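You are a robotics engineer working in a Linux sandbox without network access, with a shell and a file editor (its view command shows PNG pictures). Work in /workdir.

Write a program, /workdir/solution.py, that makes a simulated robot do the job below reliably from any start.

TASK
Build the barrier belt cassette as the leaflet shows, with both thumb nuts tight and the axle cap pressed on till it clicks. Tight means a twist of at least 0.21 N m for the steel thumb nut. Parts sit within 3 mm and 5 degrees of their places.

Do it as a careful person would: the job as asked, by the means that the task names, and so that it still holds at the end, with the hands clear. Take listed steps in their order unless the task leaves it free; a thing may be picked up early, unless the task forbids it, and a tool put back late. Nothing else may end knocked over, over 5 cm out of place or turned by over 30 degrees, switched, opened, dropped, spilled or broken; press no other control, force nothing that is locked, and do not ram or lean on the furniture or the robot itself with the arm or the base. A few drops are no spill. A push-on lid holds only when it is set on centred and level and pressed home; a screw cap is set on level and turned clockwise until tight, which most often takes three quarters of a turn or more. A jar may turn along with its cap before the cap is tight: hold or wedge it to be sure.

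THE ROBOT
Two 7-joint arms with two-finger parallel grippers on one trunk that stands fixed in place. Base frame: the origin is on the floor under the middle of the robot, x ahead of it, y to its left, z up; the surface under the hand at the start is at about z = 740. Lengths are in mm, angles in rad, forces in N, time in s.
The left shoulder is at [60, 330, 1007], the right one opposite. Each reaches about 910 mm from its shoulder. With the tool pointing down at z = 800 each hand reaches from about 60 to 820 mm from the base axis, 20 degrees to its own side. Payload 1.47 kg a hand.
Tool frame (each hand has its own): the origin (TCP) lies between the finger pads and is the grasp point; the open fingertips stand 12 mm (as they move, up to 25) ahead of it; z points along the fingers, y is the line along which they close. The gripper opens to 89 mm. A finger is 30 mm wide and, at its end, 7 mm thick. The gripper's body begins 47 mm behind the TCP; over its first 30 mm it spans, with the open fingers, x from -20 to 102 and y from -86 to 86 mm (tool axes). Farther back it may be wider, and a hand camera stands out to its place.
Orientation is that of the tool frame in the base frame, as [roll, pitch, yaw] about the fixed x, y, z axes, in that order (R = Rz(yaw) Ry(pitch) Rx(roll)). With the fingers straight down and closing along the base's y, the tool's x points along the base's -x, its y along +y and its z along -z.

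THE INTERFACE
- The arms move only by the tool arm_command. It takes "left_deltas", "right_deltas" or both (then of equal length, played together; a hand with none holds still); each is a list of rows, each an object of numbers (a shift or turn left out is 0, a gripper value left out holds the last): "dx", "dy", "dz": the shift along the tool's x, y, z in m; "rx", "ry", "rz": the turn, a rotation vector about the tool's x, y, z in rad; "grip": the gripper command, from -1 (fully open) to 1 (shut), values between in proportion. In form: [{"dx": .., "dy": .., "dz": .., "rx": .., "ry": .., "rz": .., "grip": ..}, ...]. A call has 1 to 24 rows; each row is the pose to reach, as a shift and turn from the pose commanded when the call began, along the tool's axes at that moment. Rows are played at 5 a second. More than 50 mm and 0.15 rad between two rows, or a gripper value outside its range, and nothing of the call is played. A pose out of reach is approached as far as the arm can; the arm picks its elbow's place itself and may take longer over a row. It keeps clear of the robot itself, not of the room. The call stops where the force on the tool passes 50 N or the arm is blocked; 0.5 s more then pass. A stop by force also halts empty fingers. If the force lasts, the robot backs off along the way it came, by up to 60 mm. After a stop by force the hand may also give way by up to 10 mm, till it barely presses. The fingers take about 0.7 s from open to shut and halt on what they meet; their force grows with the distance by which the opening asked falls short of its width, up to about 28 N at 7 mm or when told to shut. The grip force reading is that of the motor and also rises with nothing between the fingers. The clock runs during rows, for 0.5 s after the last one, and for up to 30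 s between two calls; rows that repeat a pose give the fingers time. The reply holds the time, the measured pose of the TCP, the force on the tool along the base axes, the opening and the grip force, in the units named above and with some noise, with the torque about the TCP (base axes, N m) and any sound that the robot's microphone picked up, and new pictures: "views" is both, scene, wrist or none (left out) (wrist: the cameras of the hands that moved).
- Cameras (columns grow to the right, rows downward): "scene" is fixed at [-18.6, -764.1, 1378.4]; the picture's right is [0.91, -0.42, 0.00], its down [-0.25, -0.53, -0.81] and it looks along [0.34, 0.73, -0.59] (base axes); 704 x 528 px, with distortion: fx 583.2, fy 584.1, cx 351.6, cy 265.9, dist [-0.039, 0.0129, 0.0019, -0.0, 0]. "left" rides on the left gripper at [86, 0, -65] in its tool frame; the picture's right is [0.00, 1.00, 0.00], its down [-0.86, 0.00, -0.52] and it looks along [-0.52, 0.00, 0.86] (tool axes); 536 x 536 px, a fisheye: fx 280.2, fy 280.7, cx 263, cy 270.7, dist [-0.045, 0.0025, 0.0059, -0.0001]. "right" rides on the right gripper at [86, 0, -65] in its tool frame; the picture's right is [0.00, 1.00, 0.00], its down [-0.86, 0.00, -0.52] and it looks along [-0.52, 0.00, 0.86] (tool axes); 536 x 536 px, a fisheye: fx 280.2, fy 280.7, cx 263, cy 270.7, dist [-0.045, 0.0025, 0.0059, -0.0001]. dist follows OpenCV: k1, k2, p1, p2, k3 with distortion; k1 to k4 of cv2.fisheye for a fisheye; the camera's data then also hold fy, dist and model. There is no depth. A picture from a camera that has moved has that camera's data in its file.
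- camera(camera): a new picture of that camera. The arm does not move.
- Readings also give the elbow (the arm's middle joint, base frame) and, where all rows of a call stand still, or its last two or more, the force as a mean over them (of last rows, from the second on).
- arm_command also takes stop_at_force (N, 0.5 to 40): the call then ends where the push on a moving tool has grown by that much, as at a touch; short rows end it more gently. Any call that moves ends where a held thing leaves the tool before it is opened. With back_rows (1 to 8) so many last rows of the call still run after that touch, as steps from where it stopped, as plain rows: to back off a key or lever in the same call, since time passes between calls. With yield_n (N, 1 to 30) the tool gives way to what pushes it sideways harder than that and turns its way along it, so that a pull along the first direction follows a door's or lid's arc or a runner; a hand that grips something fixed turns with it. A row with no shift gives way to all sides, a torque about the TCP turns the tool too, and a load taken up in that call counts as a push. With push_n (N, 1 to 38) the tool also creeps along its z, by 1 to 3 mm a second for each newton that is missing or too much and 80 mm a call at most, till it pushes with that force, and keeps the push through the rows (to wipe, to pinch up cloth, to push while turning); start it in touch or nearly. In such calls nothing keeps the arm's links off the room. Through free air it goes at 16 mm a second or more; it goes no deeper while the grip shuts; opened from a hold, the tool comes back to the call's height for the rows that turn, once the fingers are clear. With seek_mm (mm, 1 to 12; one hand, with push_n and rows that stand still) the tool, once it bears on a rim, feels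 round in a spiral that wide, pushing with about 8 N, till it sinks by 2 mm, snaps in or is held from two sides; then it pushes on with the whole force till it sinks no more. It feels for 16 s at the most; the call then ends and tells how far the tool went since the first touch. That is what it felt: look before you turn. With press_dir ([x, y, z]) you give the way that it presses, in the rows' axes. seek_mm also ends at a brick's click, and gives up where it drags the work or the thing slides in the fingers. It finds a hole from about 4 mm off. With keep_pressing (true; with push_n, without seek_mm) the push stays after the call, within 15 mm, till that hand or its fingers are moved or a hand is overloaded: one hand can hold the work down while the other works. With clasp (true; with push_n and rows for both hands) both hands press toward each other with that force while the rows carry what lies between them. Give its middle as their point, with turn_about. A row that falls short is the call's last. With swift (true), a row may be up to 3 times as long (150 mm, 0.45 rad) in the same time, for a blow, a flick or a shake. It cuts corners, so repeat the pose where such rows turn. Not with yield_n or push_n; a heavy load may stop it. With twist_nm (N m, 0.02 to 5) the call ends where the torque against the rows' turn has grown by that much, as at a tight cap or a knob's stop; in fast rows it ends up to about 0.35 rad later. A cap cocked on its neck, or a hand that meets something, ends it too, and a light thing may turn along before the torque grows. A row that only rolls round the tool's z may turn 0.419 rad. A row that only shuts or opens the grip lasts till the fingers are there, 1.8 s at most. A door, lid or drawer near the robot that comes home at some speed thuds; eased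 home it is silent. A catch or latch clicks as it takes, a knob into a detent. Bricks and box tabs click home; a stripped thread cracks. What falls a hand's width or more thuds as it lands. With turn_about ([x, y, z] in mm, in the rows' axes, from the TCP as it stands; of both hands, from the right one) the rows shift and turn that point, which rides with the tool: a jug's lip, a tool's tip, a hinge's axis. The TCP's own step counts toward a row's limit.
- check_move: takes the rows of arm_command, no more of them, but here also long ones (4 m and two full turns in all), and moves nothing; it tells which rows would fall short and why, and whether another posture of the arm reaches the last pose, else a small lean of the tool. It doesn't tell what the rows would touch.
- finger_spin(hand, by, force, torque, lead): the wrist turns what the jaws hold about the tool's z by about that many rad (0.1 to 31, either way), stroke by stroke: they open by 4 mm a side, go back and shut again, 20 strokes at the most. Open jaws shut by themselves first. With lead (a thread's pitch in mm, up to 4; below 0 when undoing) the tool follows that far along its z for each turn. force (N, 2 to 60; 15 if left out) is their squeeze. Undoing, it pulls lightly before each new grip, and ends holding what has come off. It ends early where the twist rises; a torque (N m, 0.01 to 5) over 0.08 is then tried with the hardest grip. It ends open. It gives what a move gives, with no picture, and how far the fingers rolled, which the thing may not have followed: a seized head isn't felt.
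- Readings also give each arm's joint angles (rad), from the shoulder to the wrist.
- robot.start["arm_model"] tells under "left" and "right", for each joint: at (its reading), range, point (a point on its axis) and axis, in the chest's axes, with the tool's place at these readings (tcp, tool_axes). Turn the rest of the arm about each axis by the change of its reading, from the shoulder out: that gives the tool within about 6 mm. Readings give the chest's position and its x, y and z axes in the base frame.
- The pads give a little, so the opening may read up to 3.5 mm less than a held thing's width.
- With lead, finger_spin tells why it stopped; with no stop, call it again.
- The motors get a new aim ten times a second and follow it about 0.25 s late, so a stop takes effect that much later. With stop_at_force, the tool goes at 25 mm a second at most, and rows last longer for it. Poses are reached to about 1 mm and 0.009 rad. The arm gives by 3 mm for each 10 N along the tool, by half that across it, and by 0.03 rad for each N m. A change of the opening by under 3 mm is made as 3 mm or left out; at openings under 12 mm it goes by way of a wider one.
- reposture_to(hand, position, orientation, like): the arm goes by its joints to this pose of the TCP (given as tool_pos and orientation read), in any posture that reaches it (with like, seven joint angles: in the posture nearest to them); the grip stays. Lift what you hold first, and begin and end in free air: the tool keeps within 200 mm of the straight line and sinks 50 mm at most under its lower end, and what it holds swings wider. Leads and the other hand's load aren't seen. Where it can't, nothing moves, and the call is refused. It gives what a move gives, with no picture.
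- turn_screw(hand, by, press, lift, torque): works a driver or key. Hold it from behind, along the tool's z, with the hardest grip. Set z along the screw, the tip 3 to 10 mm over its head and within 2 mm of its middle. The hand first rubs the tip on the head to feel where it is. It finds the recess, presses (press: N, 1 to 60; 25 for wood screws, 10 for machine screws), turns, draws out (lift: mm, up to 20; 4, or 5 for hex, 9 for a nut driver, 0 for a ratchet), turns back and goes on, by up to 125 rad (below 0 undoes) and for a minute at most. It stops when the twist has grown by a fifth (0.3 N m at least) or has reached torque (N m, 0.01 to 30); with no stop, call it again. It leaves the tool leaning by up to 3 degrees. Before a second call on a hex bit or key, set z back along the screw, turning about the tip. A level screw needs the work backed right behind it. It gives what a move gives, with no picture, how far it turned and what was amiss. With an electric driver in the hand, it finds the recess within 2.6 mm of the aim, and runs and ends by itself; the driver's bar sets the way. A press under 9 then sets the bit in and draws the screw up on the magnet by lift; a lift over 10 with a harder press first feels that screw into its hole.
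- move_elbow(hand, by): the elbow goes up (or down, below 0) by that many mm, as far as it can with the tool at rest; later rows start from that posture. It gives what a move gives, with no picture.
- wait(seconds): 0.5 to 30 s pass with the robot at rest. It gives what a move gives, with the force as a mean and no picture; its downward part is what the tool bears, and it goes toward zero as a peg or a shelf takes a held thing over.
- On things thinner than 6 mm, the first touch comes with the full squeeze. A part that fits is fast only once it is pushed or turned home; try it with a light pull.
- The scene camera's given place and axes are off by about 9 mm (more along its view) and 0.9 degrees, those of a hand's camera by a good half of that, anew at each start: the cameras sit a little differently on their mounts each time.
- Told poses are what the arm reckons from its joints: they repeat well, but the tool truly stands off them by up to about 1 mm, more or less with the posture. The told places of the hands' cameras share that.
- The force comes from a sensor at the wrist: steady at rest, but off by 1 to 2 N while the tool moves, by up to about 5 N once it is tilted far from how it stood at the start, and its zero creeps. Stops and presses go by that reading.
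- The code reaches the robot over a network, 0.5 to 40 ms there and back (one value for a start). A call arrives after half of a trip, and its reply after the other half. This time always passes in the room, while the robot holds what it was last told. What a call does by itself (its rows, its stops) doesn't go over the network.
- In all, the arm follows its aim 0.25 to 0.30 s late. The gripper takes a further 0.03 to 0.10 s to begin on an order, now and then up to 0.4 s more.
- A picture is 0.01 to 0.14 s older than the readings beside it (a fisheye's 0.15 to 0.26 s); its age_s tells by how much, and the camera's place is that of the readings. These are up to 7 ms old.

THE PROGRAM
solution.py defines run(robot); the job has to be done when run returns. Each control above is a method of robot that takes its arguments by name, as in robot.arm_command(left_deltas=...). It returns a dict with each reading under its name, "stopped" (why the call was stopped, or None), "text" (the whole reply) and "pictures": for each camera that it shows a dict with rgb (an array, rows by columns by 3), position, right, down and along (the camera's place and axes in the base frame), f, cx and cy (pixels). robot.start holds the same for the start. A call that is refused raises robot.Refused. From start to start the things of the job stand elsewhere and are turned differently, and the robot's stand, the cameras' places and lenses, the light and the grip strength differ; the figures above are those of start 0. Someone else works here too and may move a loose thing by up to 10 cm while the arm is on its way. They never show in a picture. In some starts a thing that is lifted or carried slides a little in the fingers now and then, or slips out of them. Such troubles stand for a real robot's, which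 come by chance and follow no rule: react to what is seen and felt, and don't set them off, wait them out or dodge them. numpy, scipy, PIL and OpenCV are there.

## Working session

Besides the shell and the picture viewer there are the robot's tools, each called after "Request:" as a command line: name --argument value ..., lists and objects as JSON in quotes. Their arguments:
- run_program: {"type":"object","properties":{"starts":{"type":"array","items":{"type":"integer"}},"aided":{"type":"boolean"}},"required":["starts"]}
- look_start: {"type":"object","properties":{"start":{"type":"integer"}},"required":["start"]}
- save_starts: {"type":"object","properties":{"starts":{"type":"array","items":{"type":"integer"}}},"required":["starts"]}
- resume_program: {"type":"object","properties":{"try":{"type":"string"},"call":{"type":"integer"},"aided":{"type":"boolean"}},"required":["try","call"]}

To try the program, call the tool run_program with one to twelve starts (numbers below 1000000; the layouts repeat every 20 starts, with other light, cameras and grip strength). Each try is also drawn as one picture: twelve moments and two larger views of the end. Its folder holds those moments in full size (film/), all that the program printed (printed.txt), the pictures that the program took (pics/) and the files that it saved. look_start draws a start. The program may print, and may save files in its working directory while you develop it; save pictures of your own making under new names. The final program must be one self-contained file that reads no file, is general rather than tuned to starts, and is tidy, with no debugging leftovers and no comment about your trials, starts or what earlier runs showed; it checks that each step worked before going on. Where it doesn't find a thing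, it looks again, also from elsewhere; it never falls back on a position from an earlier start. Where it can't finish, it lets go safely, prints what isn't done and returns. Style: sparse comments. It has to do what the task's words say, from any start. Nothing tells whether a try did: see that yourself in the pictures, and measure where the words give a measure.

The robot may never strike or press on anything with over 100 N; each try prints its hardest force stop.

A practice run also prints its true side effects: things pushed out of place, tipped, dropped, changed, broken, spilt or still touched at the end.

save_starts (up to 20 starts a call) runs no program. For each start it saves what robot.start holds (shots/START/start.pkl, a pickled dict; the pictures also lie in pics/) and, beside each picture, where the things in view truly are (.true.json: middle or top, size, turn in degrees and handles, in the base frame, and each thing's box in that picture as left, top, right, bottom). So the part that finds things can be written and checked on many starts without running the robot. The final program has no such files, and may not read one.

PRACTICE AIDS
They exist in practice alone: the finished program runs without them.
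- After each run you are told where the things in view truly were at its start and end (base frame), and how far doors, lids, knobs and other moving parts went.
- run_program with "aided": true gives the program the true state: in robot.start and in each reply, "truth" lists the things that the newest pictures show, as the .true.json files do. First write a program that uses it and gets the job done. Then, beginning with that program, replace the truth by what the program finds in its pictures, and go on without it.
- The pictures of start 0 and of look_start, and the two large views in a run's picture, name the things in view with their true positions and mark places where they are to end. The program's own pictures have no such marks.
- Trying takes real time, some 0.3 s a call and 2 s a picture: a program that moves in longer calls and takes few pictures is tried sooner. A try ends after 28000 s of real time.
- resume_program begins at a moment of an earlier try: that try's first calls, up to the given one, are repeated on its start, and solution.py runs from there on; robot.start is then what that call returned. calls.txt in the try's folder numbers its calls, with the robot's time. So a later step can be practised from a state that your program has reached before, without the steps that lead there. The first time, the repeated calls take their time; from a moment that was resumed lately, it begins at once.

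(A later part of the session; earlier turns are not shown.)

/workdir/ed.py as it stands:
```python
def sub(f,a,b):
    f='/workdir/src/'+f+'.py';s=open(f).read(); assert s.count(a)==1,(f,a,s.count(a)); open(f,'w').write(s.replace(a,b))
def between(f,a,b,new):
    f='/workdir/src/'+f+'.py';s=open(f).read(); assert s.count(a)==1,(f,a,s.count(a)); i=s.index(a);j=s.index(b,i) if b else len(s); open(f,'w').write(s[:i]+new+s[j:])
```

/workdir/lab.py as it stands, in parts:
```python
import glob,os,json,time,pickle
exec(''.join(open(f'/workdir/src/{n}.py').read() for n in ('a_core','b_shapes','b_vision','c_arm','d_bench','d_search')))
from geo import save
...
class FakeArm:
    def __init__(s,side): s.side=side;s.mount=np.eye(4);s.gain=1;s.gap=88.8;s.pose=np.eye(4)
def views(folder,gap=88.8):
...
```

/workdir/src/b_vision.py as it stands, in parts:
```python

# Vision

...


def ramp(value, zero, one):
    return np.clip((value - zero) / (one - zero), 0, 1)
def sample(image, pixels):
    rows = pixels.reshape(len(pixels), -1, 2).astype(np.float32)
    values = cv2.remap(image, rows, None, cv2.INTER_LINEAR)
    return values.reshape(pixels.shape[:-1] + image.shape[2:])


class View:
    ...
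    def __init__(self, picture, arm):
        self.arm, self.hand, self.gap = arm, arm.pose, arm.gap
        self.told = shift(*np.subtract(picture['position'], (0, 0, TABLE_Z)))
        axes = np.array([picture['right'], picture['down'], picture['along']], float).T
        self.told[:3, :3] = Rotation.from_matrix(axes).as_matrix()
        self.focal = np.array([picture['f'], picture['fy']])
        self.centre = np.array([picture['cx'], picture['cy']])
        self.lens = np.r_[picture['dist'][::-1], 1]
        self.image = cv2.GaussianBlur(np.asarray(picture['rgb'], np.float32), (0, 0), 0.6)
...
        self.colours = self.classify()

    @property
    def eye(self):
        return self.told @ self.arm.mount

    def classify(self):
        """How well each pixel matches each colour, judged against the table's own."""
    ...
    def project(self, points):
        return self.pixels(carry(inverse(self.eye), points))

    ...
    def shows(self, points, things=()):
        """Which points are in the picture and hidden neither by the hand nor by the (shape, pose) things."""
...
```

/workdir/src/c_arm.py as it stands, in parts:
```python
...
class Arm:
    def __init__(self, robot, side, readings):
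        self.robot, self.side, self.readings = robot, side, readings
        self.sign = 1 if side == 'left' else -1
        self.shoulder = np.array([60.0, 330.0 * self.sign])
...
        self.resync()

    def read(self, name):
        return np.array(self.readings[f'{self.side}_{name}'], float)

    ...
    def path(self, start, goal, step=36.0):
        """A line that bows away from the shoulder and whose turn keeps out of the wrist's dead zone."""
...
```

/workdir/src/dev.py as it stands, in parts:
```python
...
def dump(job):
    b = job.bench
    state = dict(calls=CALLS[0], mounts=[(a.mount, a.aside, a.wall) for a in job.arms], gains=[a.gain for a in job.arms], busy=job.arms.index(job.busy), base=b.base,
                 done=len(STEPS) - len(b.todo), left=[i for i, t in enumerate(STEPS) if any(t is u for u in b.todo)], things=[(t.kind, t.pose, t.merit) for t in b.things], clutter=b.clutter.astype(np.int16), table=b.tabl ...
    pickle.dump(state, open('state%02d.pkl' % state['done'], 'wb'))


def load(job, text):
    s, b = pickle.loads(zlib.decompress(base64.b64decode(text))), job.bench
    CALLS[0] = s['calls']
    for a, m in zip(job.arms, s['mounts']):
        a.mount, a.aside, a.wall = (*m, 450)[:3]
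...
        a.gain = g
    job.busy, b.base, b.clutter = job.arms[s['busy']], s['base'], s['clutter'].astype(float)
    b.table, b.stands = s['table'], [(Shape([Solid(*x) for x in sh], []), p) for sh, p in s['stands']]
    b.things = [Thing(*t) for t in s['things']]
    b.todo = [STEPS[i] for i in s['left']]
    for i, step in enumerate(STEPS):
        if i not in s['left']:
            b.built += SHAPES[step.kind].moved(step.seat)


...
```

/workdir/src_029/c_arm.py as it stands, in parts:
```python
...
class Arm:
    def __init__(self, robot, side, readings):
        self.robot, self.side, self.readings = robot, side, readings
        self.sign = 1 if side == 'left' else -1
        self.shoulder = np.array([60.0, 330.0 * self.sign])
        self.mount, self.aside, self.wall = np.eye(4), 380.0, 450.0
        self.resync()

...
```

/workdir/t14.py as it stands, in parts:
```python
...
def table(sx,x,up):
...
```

View /workdir/v/c1.png

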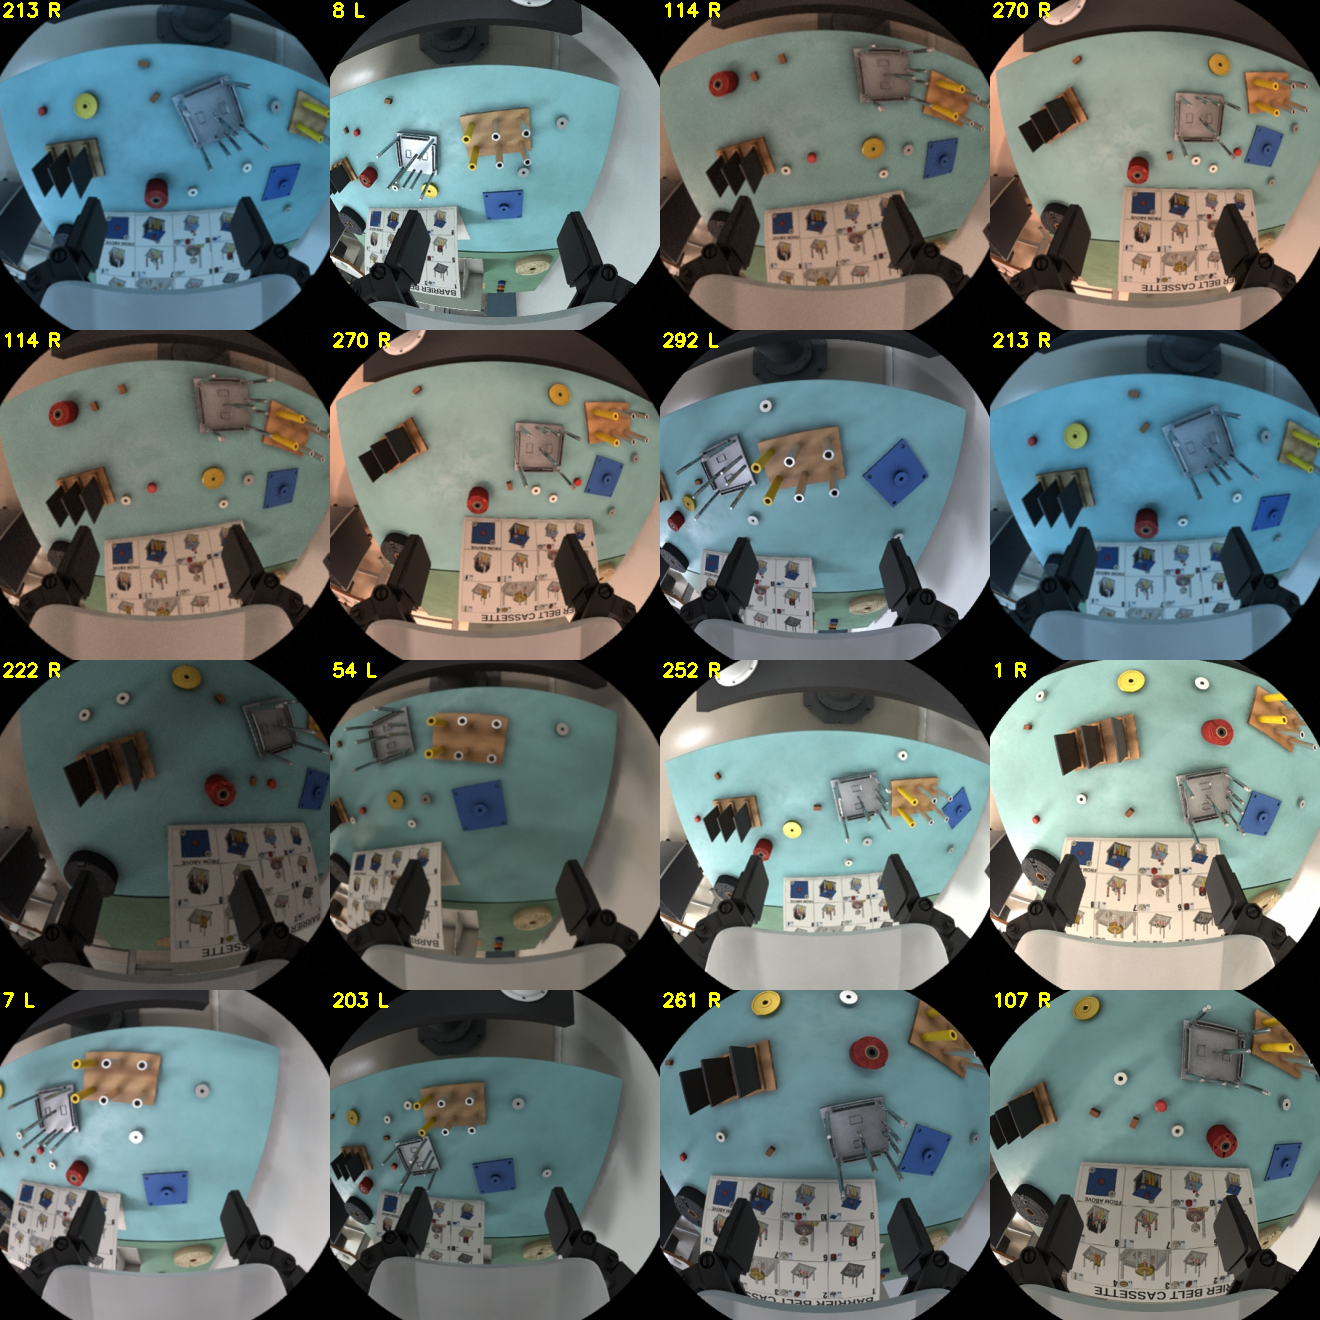

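```bash
cd /workdir && python3 - <<'E'
from ed import *
sub('b_vision',"""# Vision

""","""# Vision

TEAL = np.float32([113, 150, 152])
MID_TABLE = np.array(list(product(range(280, 570, 10), range(-450, 310, 10), [0])), float)


""")
sub('b_vision',"""        self.colours = self.classify()
""","""        if arm.gain is None:
            # A camera's brightness and colour cast are taken from its first look at the table.
            arm.gain = TEAL / np.median(sample(self.image, self.project(MID_TABLE[self.shows(MID_TABLE)])), 0)
        self.image *= arm.gain
        self.colours = self.classify()
""")
sub('c_arm',"self.mount, self.aside, self.wall = np.eye(4), 380.0, 450.0","self.mount, self.gain, self.aside, self.wall = np.eye(4), None, 380.0, 450.0")
sub('dev',"mounts=[(a.mount, a.aside, a.wall) for a in job.arms]","mounts=[(a.mount, a.aside, a.wall) for a in job.arms], gains=[a.gain for a in job.arms]")
sub('dev',"    job.busy, b.base, b.clutter =","    for a, g in zip(job.arms, s.get('gains', (1, 1))):\n        a.gain = g\n    job.busy, b.base, b.clutter =")
s=open('lab.py').read().replace("s.mount=np.eye(4);","s.mount=np.eye(4);s.gain=1;");open('lab.py','w').write(s)
E
cat > t56.py <<'E'
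import sys,json,glob,os,numpy as np
d=sys.argv[1];calls=[l.split() for l in open(d+'/calls.txt')];cam=[c for c in calls if c[3]=='camera']
fs=[f for f in sorted(glob.glob(d+'/pics/*.json'),key=lambda f:int(os.path.basename(f).split('_')[0])) if not os.path.basename(f).startswith('000')]
out=[]
for c,f in zip(cam,fs):
    p=json.load(open(f))
    if float(sys.argv[2])<=float(c[1])<=float(sys.argv[3]): out.append('%s/%ss %s%s(%.0f %.0f %.0f)'%(c[0],c[1].split('.')[0],os.path.basename(f).split('_')[0],os.path.basename(f).split('_')[1][0],*np.subtract(p['position'],(0,0,740))))
print('  '.join(out))
E
python3 t56.py runs/030_start106 0 2000 | tr -s ' ' | sed 's/) /)\n/g' | grep 'l(' | tr '\n' ' '; cut -c1-150 runs/030_start106/calls.txt | grep -v 'arm_command$\|camera$\|reposture_to$\|finger_spin$' | head
```

```text
32/48s 039l(379 298 370) 35/51s 043l(559 298 370) 38/53s 046l(469 98 370) 42/60s 051l(283 -50 295) 45/64s 055l(299 -68 260) 48/68s 058l(318 -55 295) 51/72s 062l(310 -34 260) 169/284s 200l(225 78 269) 172/289s 204l(224 79 199) 179/301s 211l(297 -65 315) 189/321s 223l(374 -28 243) 194/328s 228l(158 111 270) 197/333s 231l(156 110 198) 204/346s 239l(299 -70 314) 214/366s 250l(402 -10 243) 271/468s 311l(258 170 269) 274/472s 314l(258 169 205) 286/490s 327l(210 109 320) 289/494s 330l(341 48 284) 292/498s 333l(423 169 320) 295/501s 336l(319 269 285) 299/508s 341l(290 113 270) 302/512s 344l(290 113 204) 309/523s 351l(304 -50 314) 319/543s 362l(329 -101 242) 324/549s 367l(340 218 270) 327/553s 370l(340 218 204) 334/564s 378l(297 -74 313) 344/585s 388l(438 -16 243) 349/591s 393l(359 266 269) 352/595s 397l(359 267 205) 359/606s 404l(301 -61 314) 369/627s 415l(340 -4 243) 374/634s 420l(234 133 269) 377/638s 423l(235 134 204) 384/651s 430l(300 -63 314) 394/672s 441l(427 -113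 242) 483/813s 533l(490 101 270) 486/821s 536l(490 101 119) 498/838s 549l(363 105 321) 501/842s 552l(504 76 284) 504/846s 555l(558 211 319) 507/850s 558l(434 287 285) 511/858s 562l(493 99 270) 514/866s 565l(492 99 119) 521/876s 573l(316 -39 258) 531/891s 583l(291 -131 243) 536/897s 588l(312 253 270) 539/905s 591l(311 252 115) 546/917s 598l(309 -58 251) 557/1096s 612l(310 -57 244) 562/1102s 617l(276 275 269) 573/1123s 629l(248 168 320) 576/1127s 632l(391 148 284) 579/1130s 635l(435 286 320) 582/1134s 638l(307 354 285) 588/1143s 644l(239 177 319) 591/1147s 647l(384 162 284) 594/1151s 650l(423 302 320) 597/1155s 653l(293 365 285) 601/1160s 657l(305 393 270) 612/1178s 669l(306 384 176) 617/1184s 674l(307 353 284) 623/1194s 680l(238 176 320) 626/1198s 683l(382 162 284) 629/1202s 686l(421 302 320) 632/1205s 689l(292 364 285) 653/1267s 711l(437 296 320) 656/1271s 714l(572 345 285) 659/1275s 717l(548 489 320) 662/1279s 720l(402 489 285) 666/1285s 724l(554 459 270) 669/1293s 727l(554 459 115) 676/1305s 735l(309 -58 253) 687/1485s 748l(341 -188 242) 
```

View /workdir/runs/030_start106/film.png

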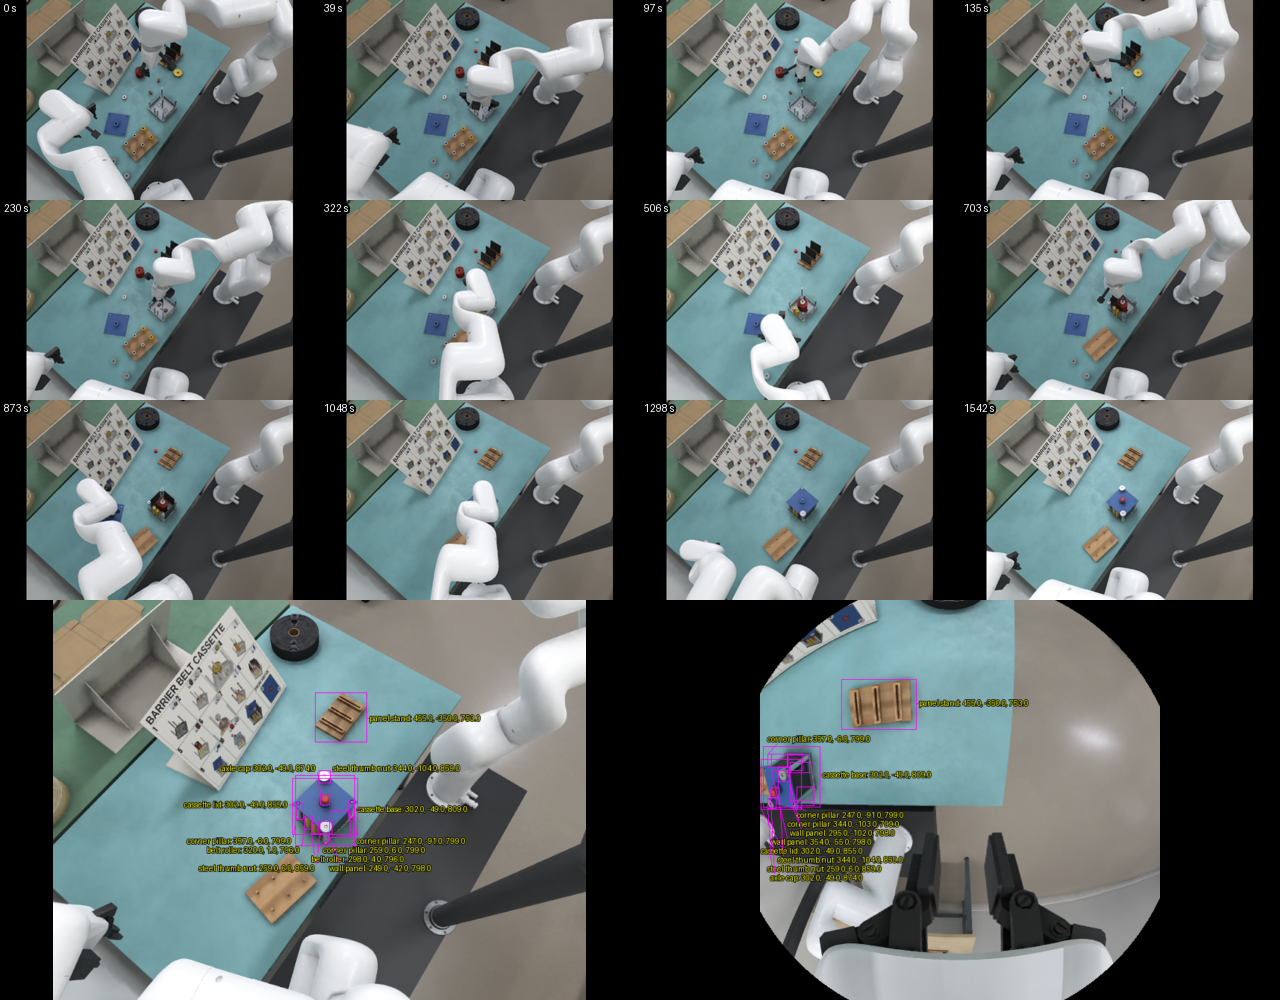

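```bash
cd /workdir; ls; wc -l src/*.py; cat sumry.py | head -30; cat t56.py; ls runs | tail -30
```

```text
base3.json
bench7.pkl
build.py
cal7.pkl
cand.pkl
cases.py
check.py
crop.py
ed.py
final.py
final_v1.py
fitlab.py
geo.py
he3.json
kin.py
lab.py
lab2.py
lg
m1.py
m2.py
m2b.py
m3.py
m4.json
m4.py
m5.json
m5.py
mini.py
p.py
pics
runs
sheet.py
shots
slides.py
solution.py
src
src_025
src_029
start0
sumry.py
t1.py
t10.py
t11.py
t12.py
t13.py
t14.py
t15.py
t16.py
t17.py
t18.py
t19.py
t2.py
t20.py
t21.py
t22.py
t23.py
t24.py
t25.py
t26.py
t27.py
t28.py
t29.py
t3.py
t30.py
t31.py
t32.py
t33.py
t34.py
t35.py
t36.py
t37.py
t38.py
t39.py
t4.py
t40.py
t41.py
t42.py
t5.py
t50.py
t51.py
t52.py
t53.py
t54.py
t55.py
t56.py
t6.py
t7.py
t8.py
t9.py
tb
top.py
tr
truth20.json
v
  102 src/a_core.py
  245 src/b_shapes.py
  227 src/b_vision.py
  177 src/c_arm.py
  269 src/d_bench.py
  270 src/d_search.py
  120 src/dev.py
   34 src/dev_gather.py
  644 src/e_job.py
 2088 total
import sys,glob,re
for d in sorted(glob.glob('runs/'+sys.argv[1]),key=lambda d:int(d.split('start')[1])):
    L=open(d+'/log.txt').read().split('\n');steps={};cur=None
    for l in L:
        m=re.match(r'\[(\d+)\] (\d+) (\w+) (None|\[.*?\]) ',l)
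        if m:
            cur=steps.setdefault(int(m[2]),dict(kind=m[3],a=int(m[1]),ev=''));cur['ev']+='r' if m[4]=='None' else 'F'
        m=re.match(r'\[(\d+)\]',l)
        if m and cur: cur['b']=int(m[1])
        if cur:
            for k,c in (('DROP','D'),('TROUBLE','!'),('  found','.'),('  pushed','p')):
                if k in l: cur['ev']+=c
    print(d[5:],'STUCK '+[l for l in L if l][-1][-60:] if 'Traceback' in ''.join(L) else 'ok')
    for n,s in steps.items():
        if s['ev']!='F': print('   ',n,s['kind'],s['a'],s['b'],re.sub(r'\.{5,}',lambda m:'.x%d '%len(m[0]),s['ev'])[:110])
import sys,json,glob,os,numpy as np
d=sys.argv[1];calls=[l.split() for l in open(d+'/calls.txt')];cam=[c for c in calls if c[3]=='camera']
fs=[f for f in sorted(glob.glob(d+'/pics/*.json'),key=lambda f:int(os.path.basename(f).split('_')[0])) if not os.path.basename(f).startswith('000')]
out=[]
for c,f in zip(cam,fs):
    p=json.load(open(f))
    if float(sys.argv[2])<=float(c[1])<=float(sys.argv[3]): out.append('%s/%ss %s%s(%.0f %.0f %.0f)'%(c[0],c[1].split('.')[0],os.path.basename(f).split('_')[0],os.path.basename(f).split('_')[1][0],*np.subtract(p['position'],(0,0,740))))
print('  '.join(out))
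025_start5
025_start6
025_start8
026_start16
027_start16
028_start16
029_start35
029_start40
029_start41
029_start43
029_start47
029_start48
029_start51
029_start53
029_start54
029_start56
029_start59
029_start64
030_start102
030_start103
030_start105
030_start106
030_start107
030_start109
030_start110
030_start112
030_start114
030_start115
030_start117
030_start118
```

```bash
cd /workdir; cat src/a_core.py src/c_arm.py
```

```text
"""Builds the barrier belt cassette in the order of its leaflet.

Lengths are in mm and heights count from the table top. Poses are 4 x 4 matrices.
"""
from collections import namedtuple
from dataclasses import dataclass, field
from functools import cached_property
from itertools import product

import cv2
import numpy as np
from scipy import ndimage
from scipy.spatial import cKDTree
from scipy.spatial.transform import Rotation

TABLE_Z = 740.0
FULL_GAP = 88.8
TURN = 2 * np.pi
deg = np.radians


class Failed(Exception):
    """A step did not work."""


# Poses

def shift(x=0.0, y=0.0, z=0.0):
    pose = np.eye(4)
    pose[:3, 3] = x, y, z
    return pose


def spin(x=0.0, y=0.0, z=0.0):
    pose = np.eye(4)
    pose[:3, :3] = cv2.Rodrigues(np.array([x, y, z], float))[0]
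    return pose


def nudge(six):
    return shift(*six[:3]) @ spin(*six[3:6])


def six_of(pose):
    return np.r_[pose[:3, 3], Rotation.from_matrix(pose[:3, :3]).as_rotvec()]


def inverse(pose):
    return np.linalg.inv(pose)


def carry(pose, points):
    return np.asarray(points, float) @ pose[:3, :3].T + pose[:3, 3]


def flat(x, y, yaw=0.0, z=0.0):
    return shift(x, y, z) @ spin(z=yaw)


def yaw_of(pose):
    return np.arctan2(-pose[0, 1], pose[1, 1])


def apart(a, b):
    return float(np.hypot(*(a[:2, 3] - b[:2, 3])))


def ranges(points, spot):
    """How far points are from a spot, seen from above."""
    return np.hypot(points[..., 0] - spot[0], points[..., 1] - spot[1])


def raised(pose, by):
    return shift(z=by) @ pose


def at_height(pose, z):
    return raised(pose, z - pose[2, 3])


DOWN = spin(y=np.pi)


def upright(tool, z):
    return flat(*tool[:2, 3], yaw_of(tool), z) @ DOWN


def righting(up):
    """The least turn that makes a direction point up."""
    axis = np.cross(up, (0, 0, 1))
    axis = axis / np.linalg.norm(axis) if axis.any() else np.array([0, 1, 0])
    return spin(*axis * np.arccos(np.clip(up[2], -1, 1)))


def camera_over(x, y, yaw, height):
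    """The upright tool pose that puts the hand camera above a point."""
    return flat(x, y, yaw, height - 65) @ DOWN @ shift(x=-86)


def tip_reach(gap):
    """How far the fingertips stand ahead of the TCP."""
    return np.sqrt(55 ** 2 - (gap / 2 - 9) ** 2) - 30


# Arms

UPPER_ARM, FOREARM, WRIST_OFFSET, HAND = 297.7, 351.2, 76.0, 247.0
SHOULDER_Z, LONGEST = 267.0, 640.0


class Arm:
    def __init__(self, robot, side, readings):
        self.robot, self.side, self.readings = robot, side, readings
        self.sign = 1 if side == 'left' else -1
        self.shoulder = np.array([60.0, 330.0 * self.sign])
        self.mount, self.gain, self.aside, self.wall = np.eye(4), None, 380.0, 450.0
        self.resync()

    def read(self, name):
        return np.array(self.readings[f'{self.side}_{name}'], float)

    @property
    def pose(self):
        pose = shift(*self.read('tool_pos') - (0, 0, TABLE_Z))
        pose[:3, :3] = Rotation.from_euler('xyz', self.read('orientation')).as_matrix()
        return pose

    @property
    def time(self):
        return self.readings['time_s']

    @property
    def gap(self):
        return float(self.read('finger_gap'))

    @property
    def force(self):
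        """The force on the tool along its own axes."""
        return self.read('contact_force') @ self.pose[:3, :3]

    @property
    def torque(self):
        return self.read('torque') @ self.pose[:3, :3]

    def call(self, name, **arguments):
        try:
            reply = getattr(self.robot, name)(**arguments)
        except self.robot.Refused as refusal:
            raise Failed(f'the robot refused {name}') from refusal
        self.readings.update(reply)
        return reply

    def resync(self):
        self.aim, self.samples = self.pose, 1

    def look(self):
        self.play([self.aim])
        picture = self.call('camera', camera=self.side)['pictures'][self.side]
        return View(picture, self)

    def reach(self, pose):
        """How far out from the shoulder the wrist stands."""
        return float(np.hypot(*(carry(pose, (0, 0, -HAND))[:2] - self.shoulder)))

    def span(self, pose):
        """How far the arm has to stretch."""
        x, y, z = carry(inverse(pose), (*self.shoulder, SHOULDER_Z))
        return np.hypot(np.hypot(x, y) - WRIST_OFFSET, z + HAND)

    def in_reach(self, pose):
        """The pose, with the tool leaning outward if the arm is too short for it."""
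        axis = np.array([np.sin(self.bearing(pose)), -np.cos(self.bearing(pose)), 0]) @ pose[:3, :3]
        leaning = (pose @ spin(*axis * lean) for lean in deg(np.arange(45)))
        return next((tried for tried in leaning if self.span(tried) < LONGEST), pose)

    def bearing(self, pose):
        x, y = pose[:2, 3] - self.shoulder
        return np.arctan2(y, x)

    def roll(self, pose):
        """The wrist's turn, counted from its dead zone where the camera faces the shoulder."""
        return (yaw_of(pose) - self.bearing(pose)) % TURN

    def posture(self, pose):
        """Joint angles for an upright tool at a pose, with the elbow straight over the line to it."""
        out, up = self.reach(pose) - WRIST_OFFSET, carry(pose, (0, 0, -HAND))[2] - SHOULDER_Z
        span = np.clip(np.hypot(out, up), 100, UPPER_ARM + FOREARM - 1)
        lift, bend = (np.arccos((UPPER_ARM ** 2 + a ** 2 - b ** 2) / (2 * UPPER_ARM * a))
                      for a, b in ((span, FOREARM), (FOREARM, span)))
        lean, fold = np.arctan2(out, up) - lift - 0.177, np.pi - bend + 0.399
        turn, wrist = -self.sign * self.bearing(pose), self.sign * (self.roll(pose) - np.pi)
        return [turn, lean, 0, fold, 0, np.pi - lean - fold, wrist]

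    def strain(self, pose):
        """How awkward a place is: too far, too near, close to the other arm, or with the elbow out at a wall."""
        reach, (turn, lean, *_) = self.reach(pose), self.posture(at_height(pose, 210))
        elbow = abs(self.shoulder[1]) - UPPER_ARM * np.sin(lean) * np.sin(turn) * (lean < 0)
        to_other = np.hypot(*(pose[:2, 3] - self.shoulder * (1, -1)))
        return (0.3 * max(0, reach - 620, 240 - reach) + max(0, 185 - reach) + max(0, 300 - to_other)
                + max(0, elbow + 75 - self.wall))

    def awkwardness(self, tool):
        """The strain of a tool pose, with the wrist's turn and the tool's lean counted in."""
        margin, lean = np.degrees(np.pi - abs(self.roll(tool) - np.pi)), np.hypot(*tool[:2, 2])
        outward = tool[:2, 2] @ (np.cos(self.bearing(tool)), np.sin(self.bearing(tool)))
        twist = 0.2 * max(0, (100 if self.reach(tool) < 260 or lean > 0.3 else 60) - margin) + 2 * max(0, 12 - margin)
        return self.strain(tool) + twist + 60 * max(0, outward - 0.35) + 10 * max(0, self.span(tool) + 10 - LONGEST)

    def rolled(self, pose, roll):
        """The pose, turned about the upright to a roll."""
        return shift(*pose[:3, 3]) @ spin(z=roll - self.roll(pose)) @ shift(*-pose[:3, 3]) @ pose

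    def play(self, poses, gap=None, **options):
        """Plays poses as rows. Returns whether the arm got to the last one."""
        for first in range(0, len(poses), 24):
            part, rows = poses[first:first + 24], []
            for pose in part:
                six = six_of(inverse(self.aim) @ pose) / (1000, 1000, 1000, 1, 1, 1)
                rows.append(dict(zip(('dx', 'dy', 'dz', 'rx', 'ry', 'rz'), map(float, six))))
                if gap is not None:
                    rows[-1]['grip'] = float(np.clip(1 - 2 * gap / FULL_GAP, -1, 1))
            reply = self.call('arm_command', **{f'{self.side}_deltas': rows}, **options)
            miss = six_of(inverse(part[-1]) @ self.pose)
            if reply['stopped'] or 'now the measured one' in reply['text']:
                self.resync()
            else:
                self.aim = part[-1]
                if np.linalg.norm(self.read('contact_force')) < 3:
                    self.samples = min(self.samples + 1, 6)
                    self.aim = self.aim @ nudge(miss / self.samples)
            if reply['stopped'] or np.linalg.norm(miss[:3]) > 6 or np.linalg.norm(miss[3:]) > 0.06:
                return False
        return True

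    def path(self, start, goal, step=36.0):
        """A line that bows away from the shoulder and whose turn keeps out of the wrist's dead zone."""
        turn = self.roll(goal) + self.bearing(goal) - self.roll(start) - self.bearing(start)
        direct = (turn + np.pi) % TURN - np.pi
        turn = direct if abs(direct) < 0.2 else turn
        rest = six_of(inverse(spin(z=turn) @ start) @ goal)[3:]
        way = goal[:3, 3] - start[:3, 3]
        radii = [np.hypot(*(pose[:2, 3] - self.shoulder)) for pose in (start, goal)]
        length = max(np.linalg.norm(way), max(radii) * abs(self.bearing(goal) - self.bearing(start)))
        count = int(np.ceil(max(1, length / step, (abs(turn) + np.linalg.norm(rest)) / 0.13)))
        poses = []
        for share in np.arange(1, count + 1) / count:
            poses.append(spin(z=turn * share) @ start @ spin(*rest * share))
            poses[-1][:3, 3] = start[:3, 3] + way * share
            out = poses[-1][:2, 3] - self.shoulder
            poses[-1][:2, 3] += out * max(0, min(450, np.interp(share, (0, 1), radii)) / np.hypot(*out) - 1)
        return poses

    def go(self, *goals, step=36.0, gap=None, **options):
        poses = [self.aim]
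        for goal in goals:
            poses += self.path(poses[-1], self.in_reach(goal), step)
        return self.play(poses[1:] + poses[-1:], gap, **options)

    def set_gap(self, gap):
        self.play([self.aim] * 2, gap)

    def rise(self, height):
        if self.aim[2, 3] < height - 5:
            self.go(at_height(self.aim, height))

    def swing(self, goal):
        """Goes by the joints into the plain elbow-up posture."""
        goal = self.in_reach(goal)
        try:
            self.call('reposture_to', hand=self.side, position=(goal[:3, 3] + (0, 0, TABLE_Z)).tolist(),
                      orientation=Rotation.from_matrix(goal[:3, :3]).as_euler('xyz').tolist(),
                      like=[float(angle) for angle in self.posture(goal)])
        except Failed:
            return self.go(goal)
        self.resync()
        return np.linalg.norm(self.pose[:3, 3] - goal[:3, 3]) < 5

    def park(self):
        return self.swing(flat(390, self.aside * self.sign, np.pi, 400) @ DOWN)
```

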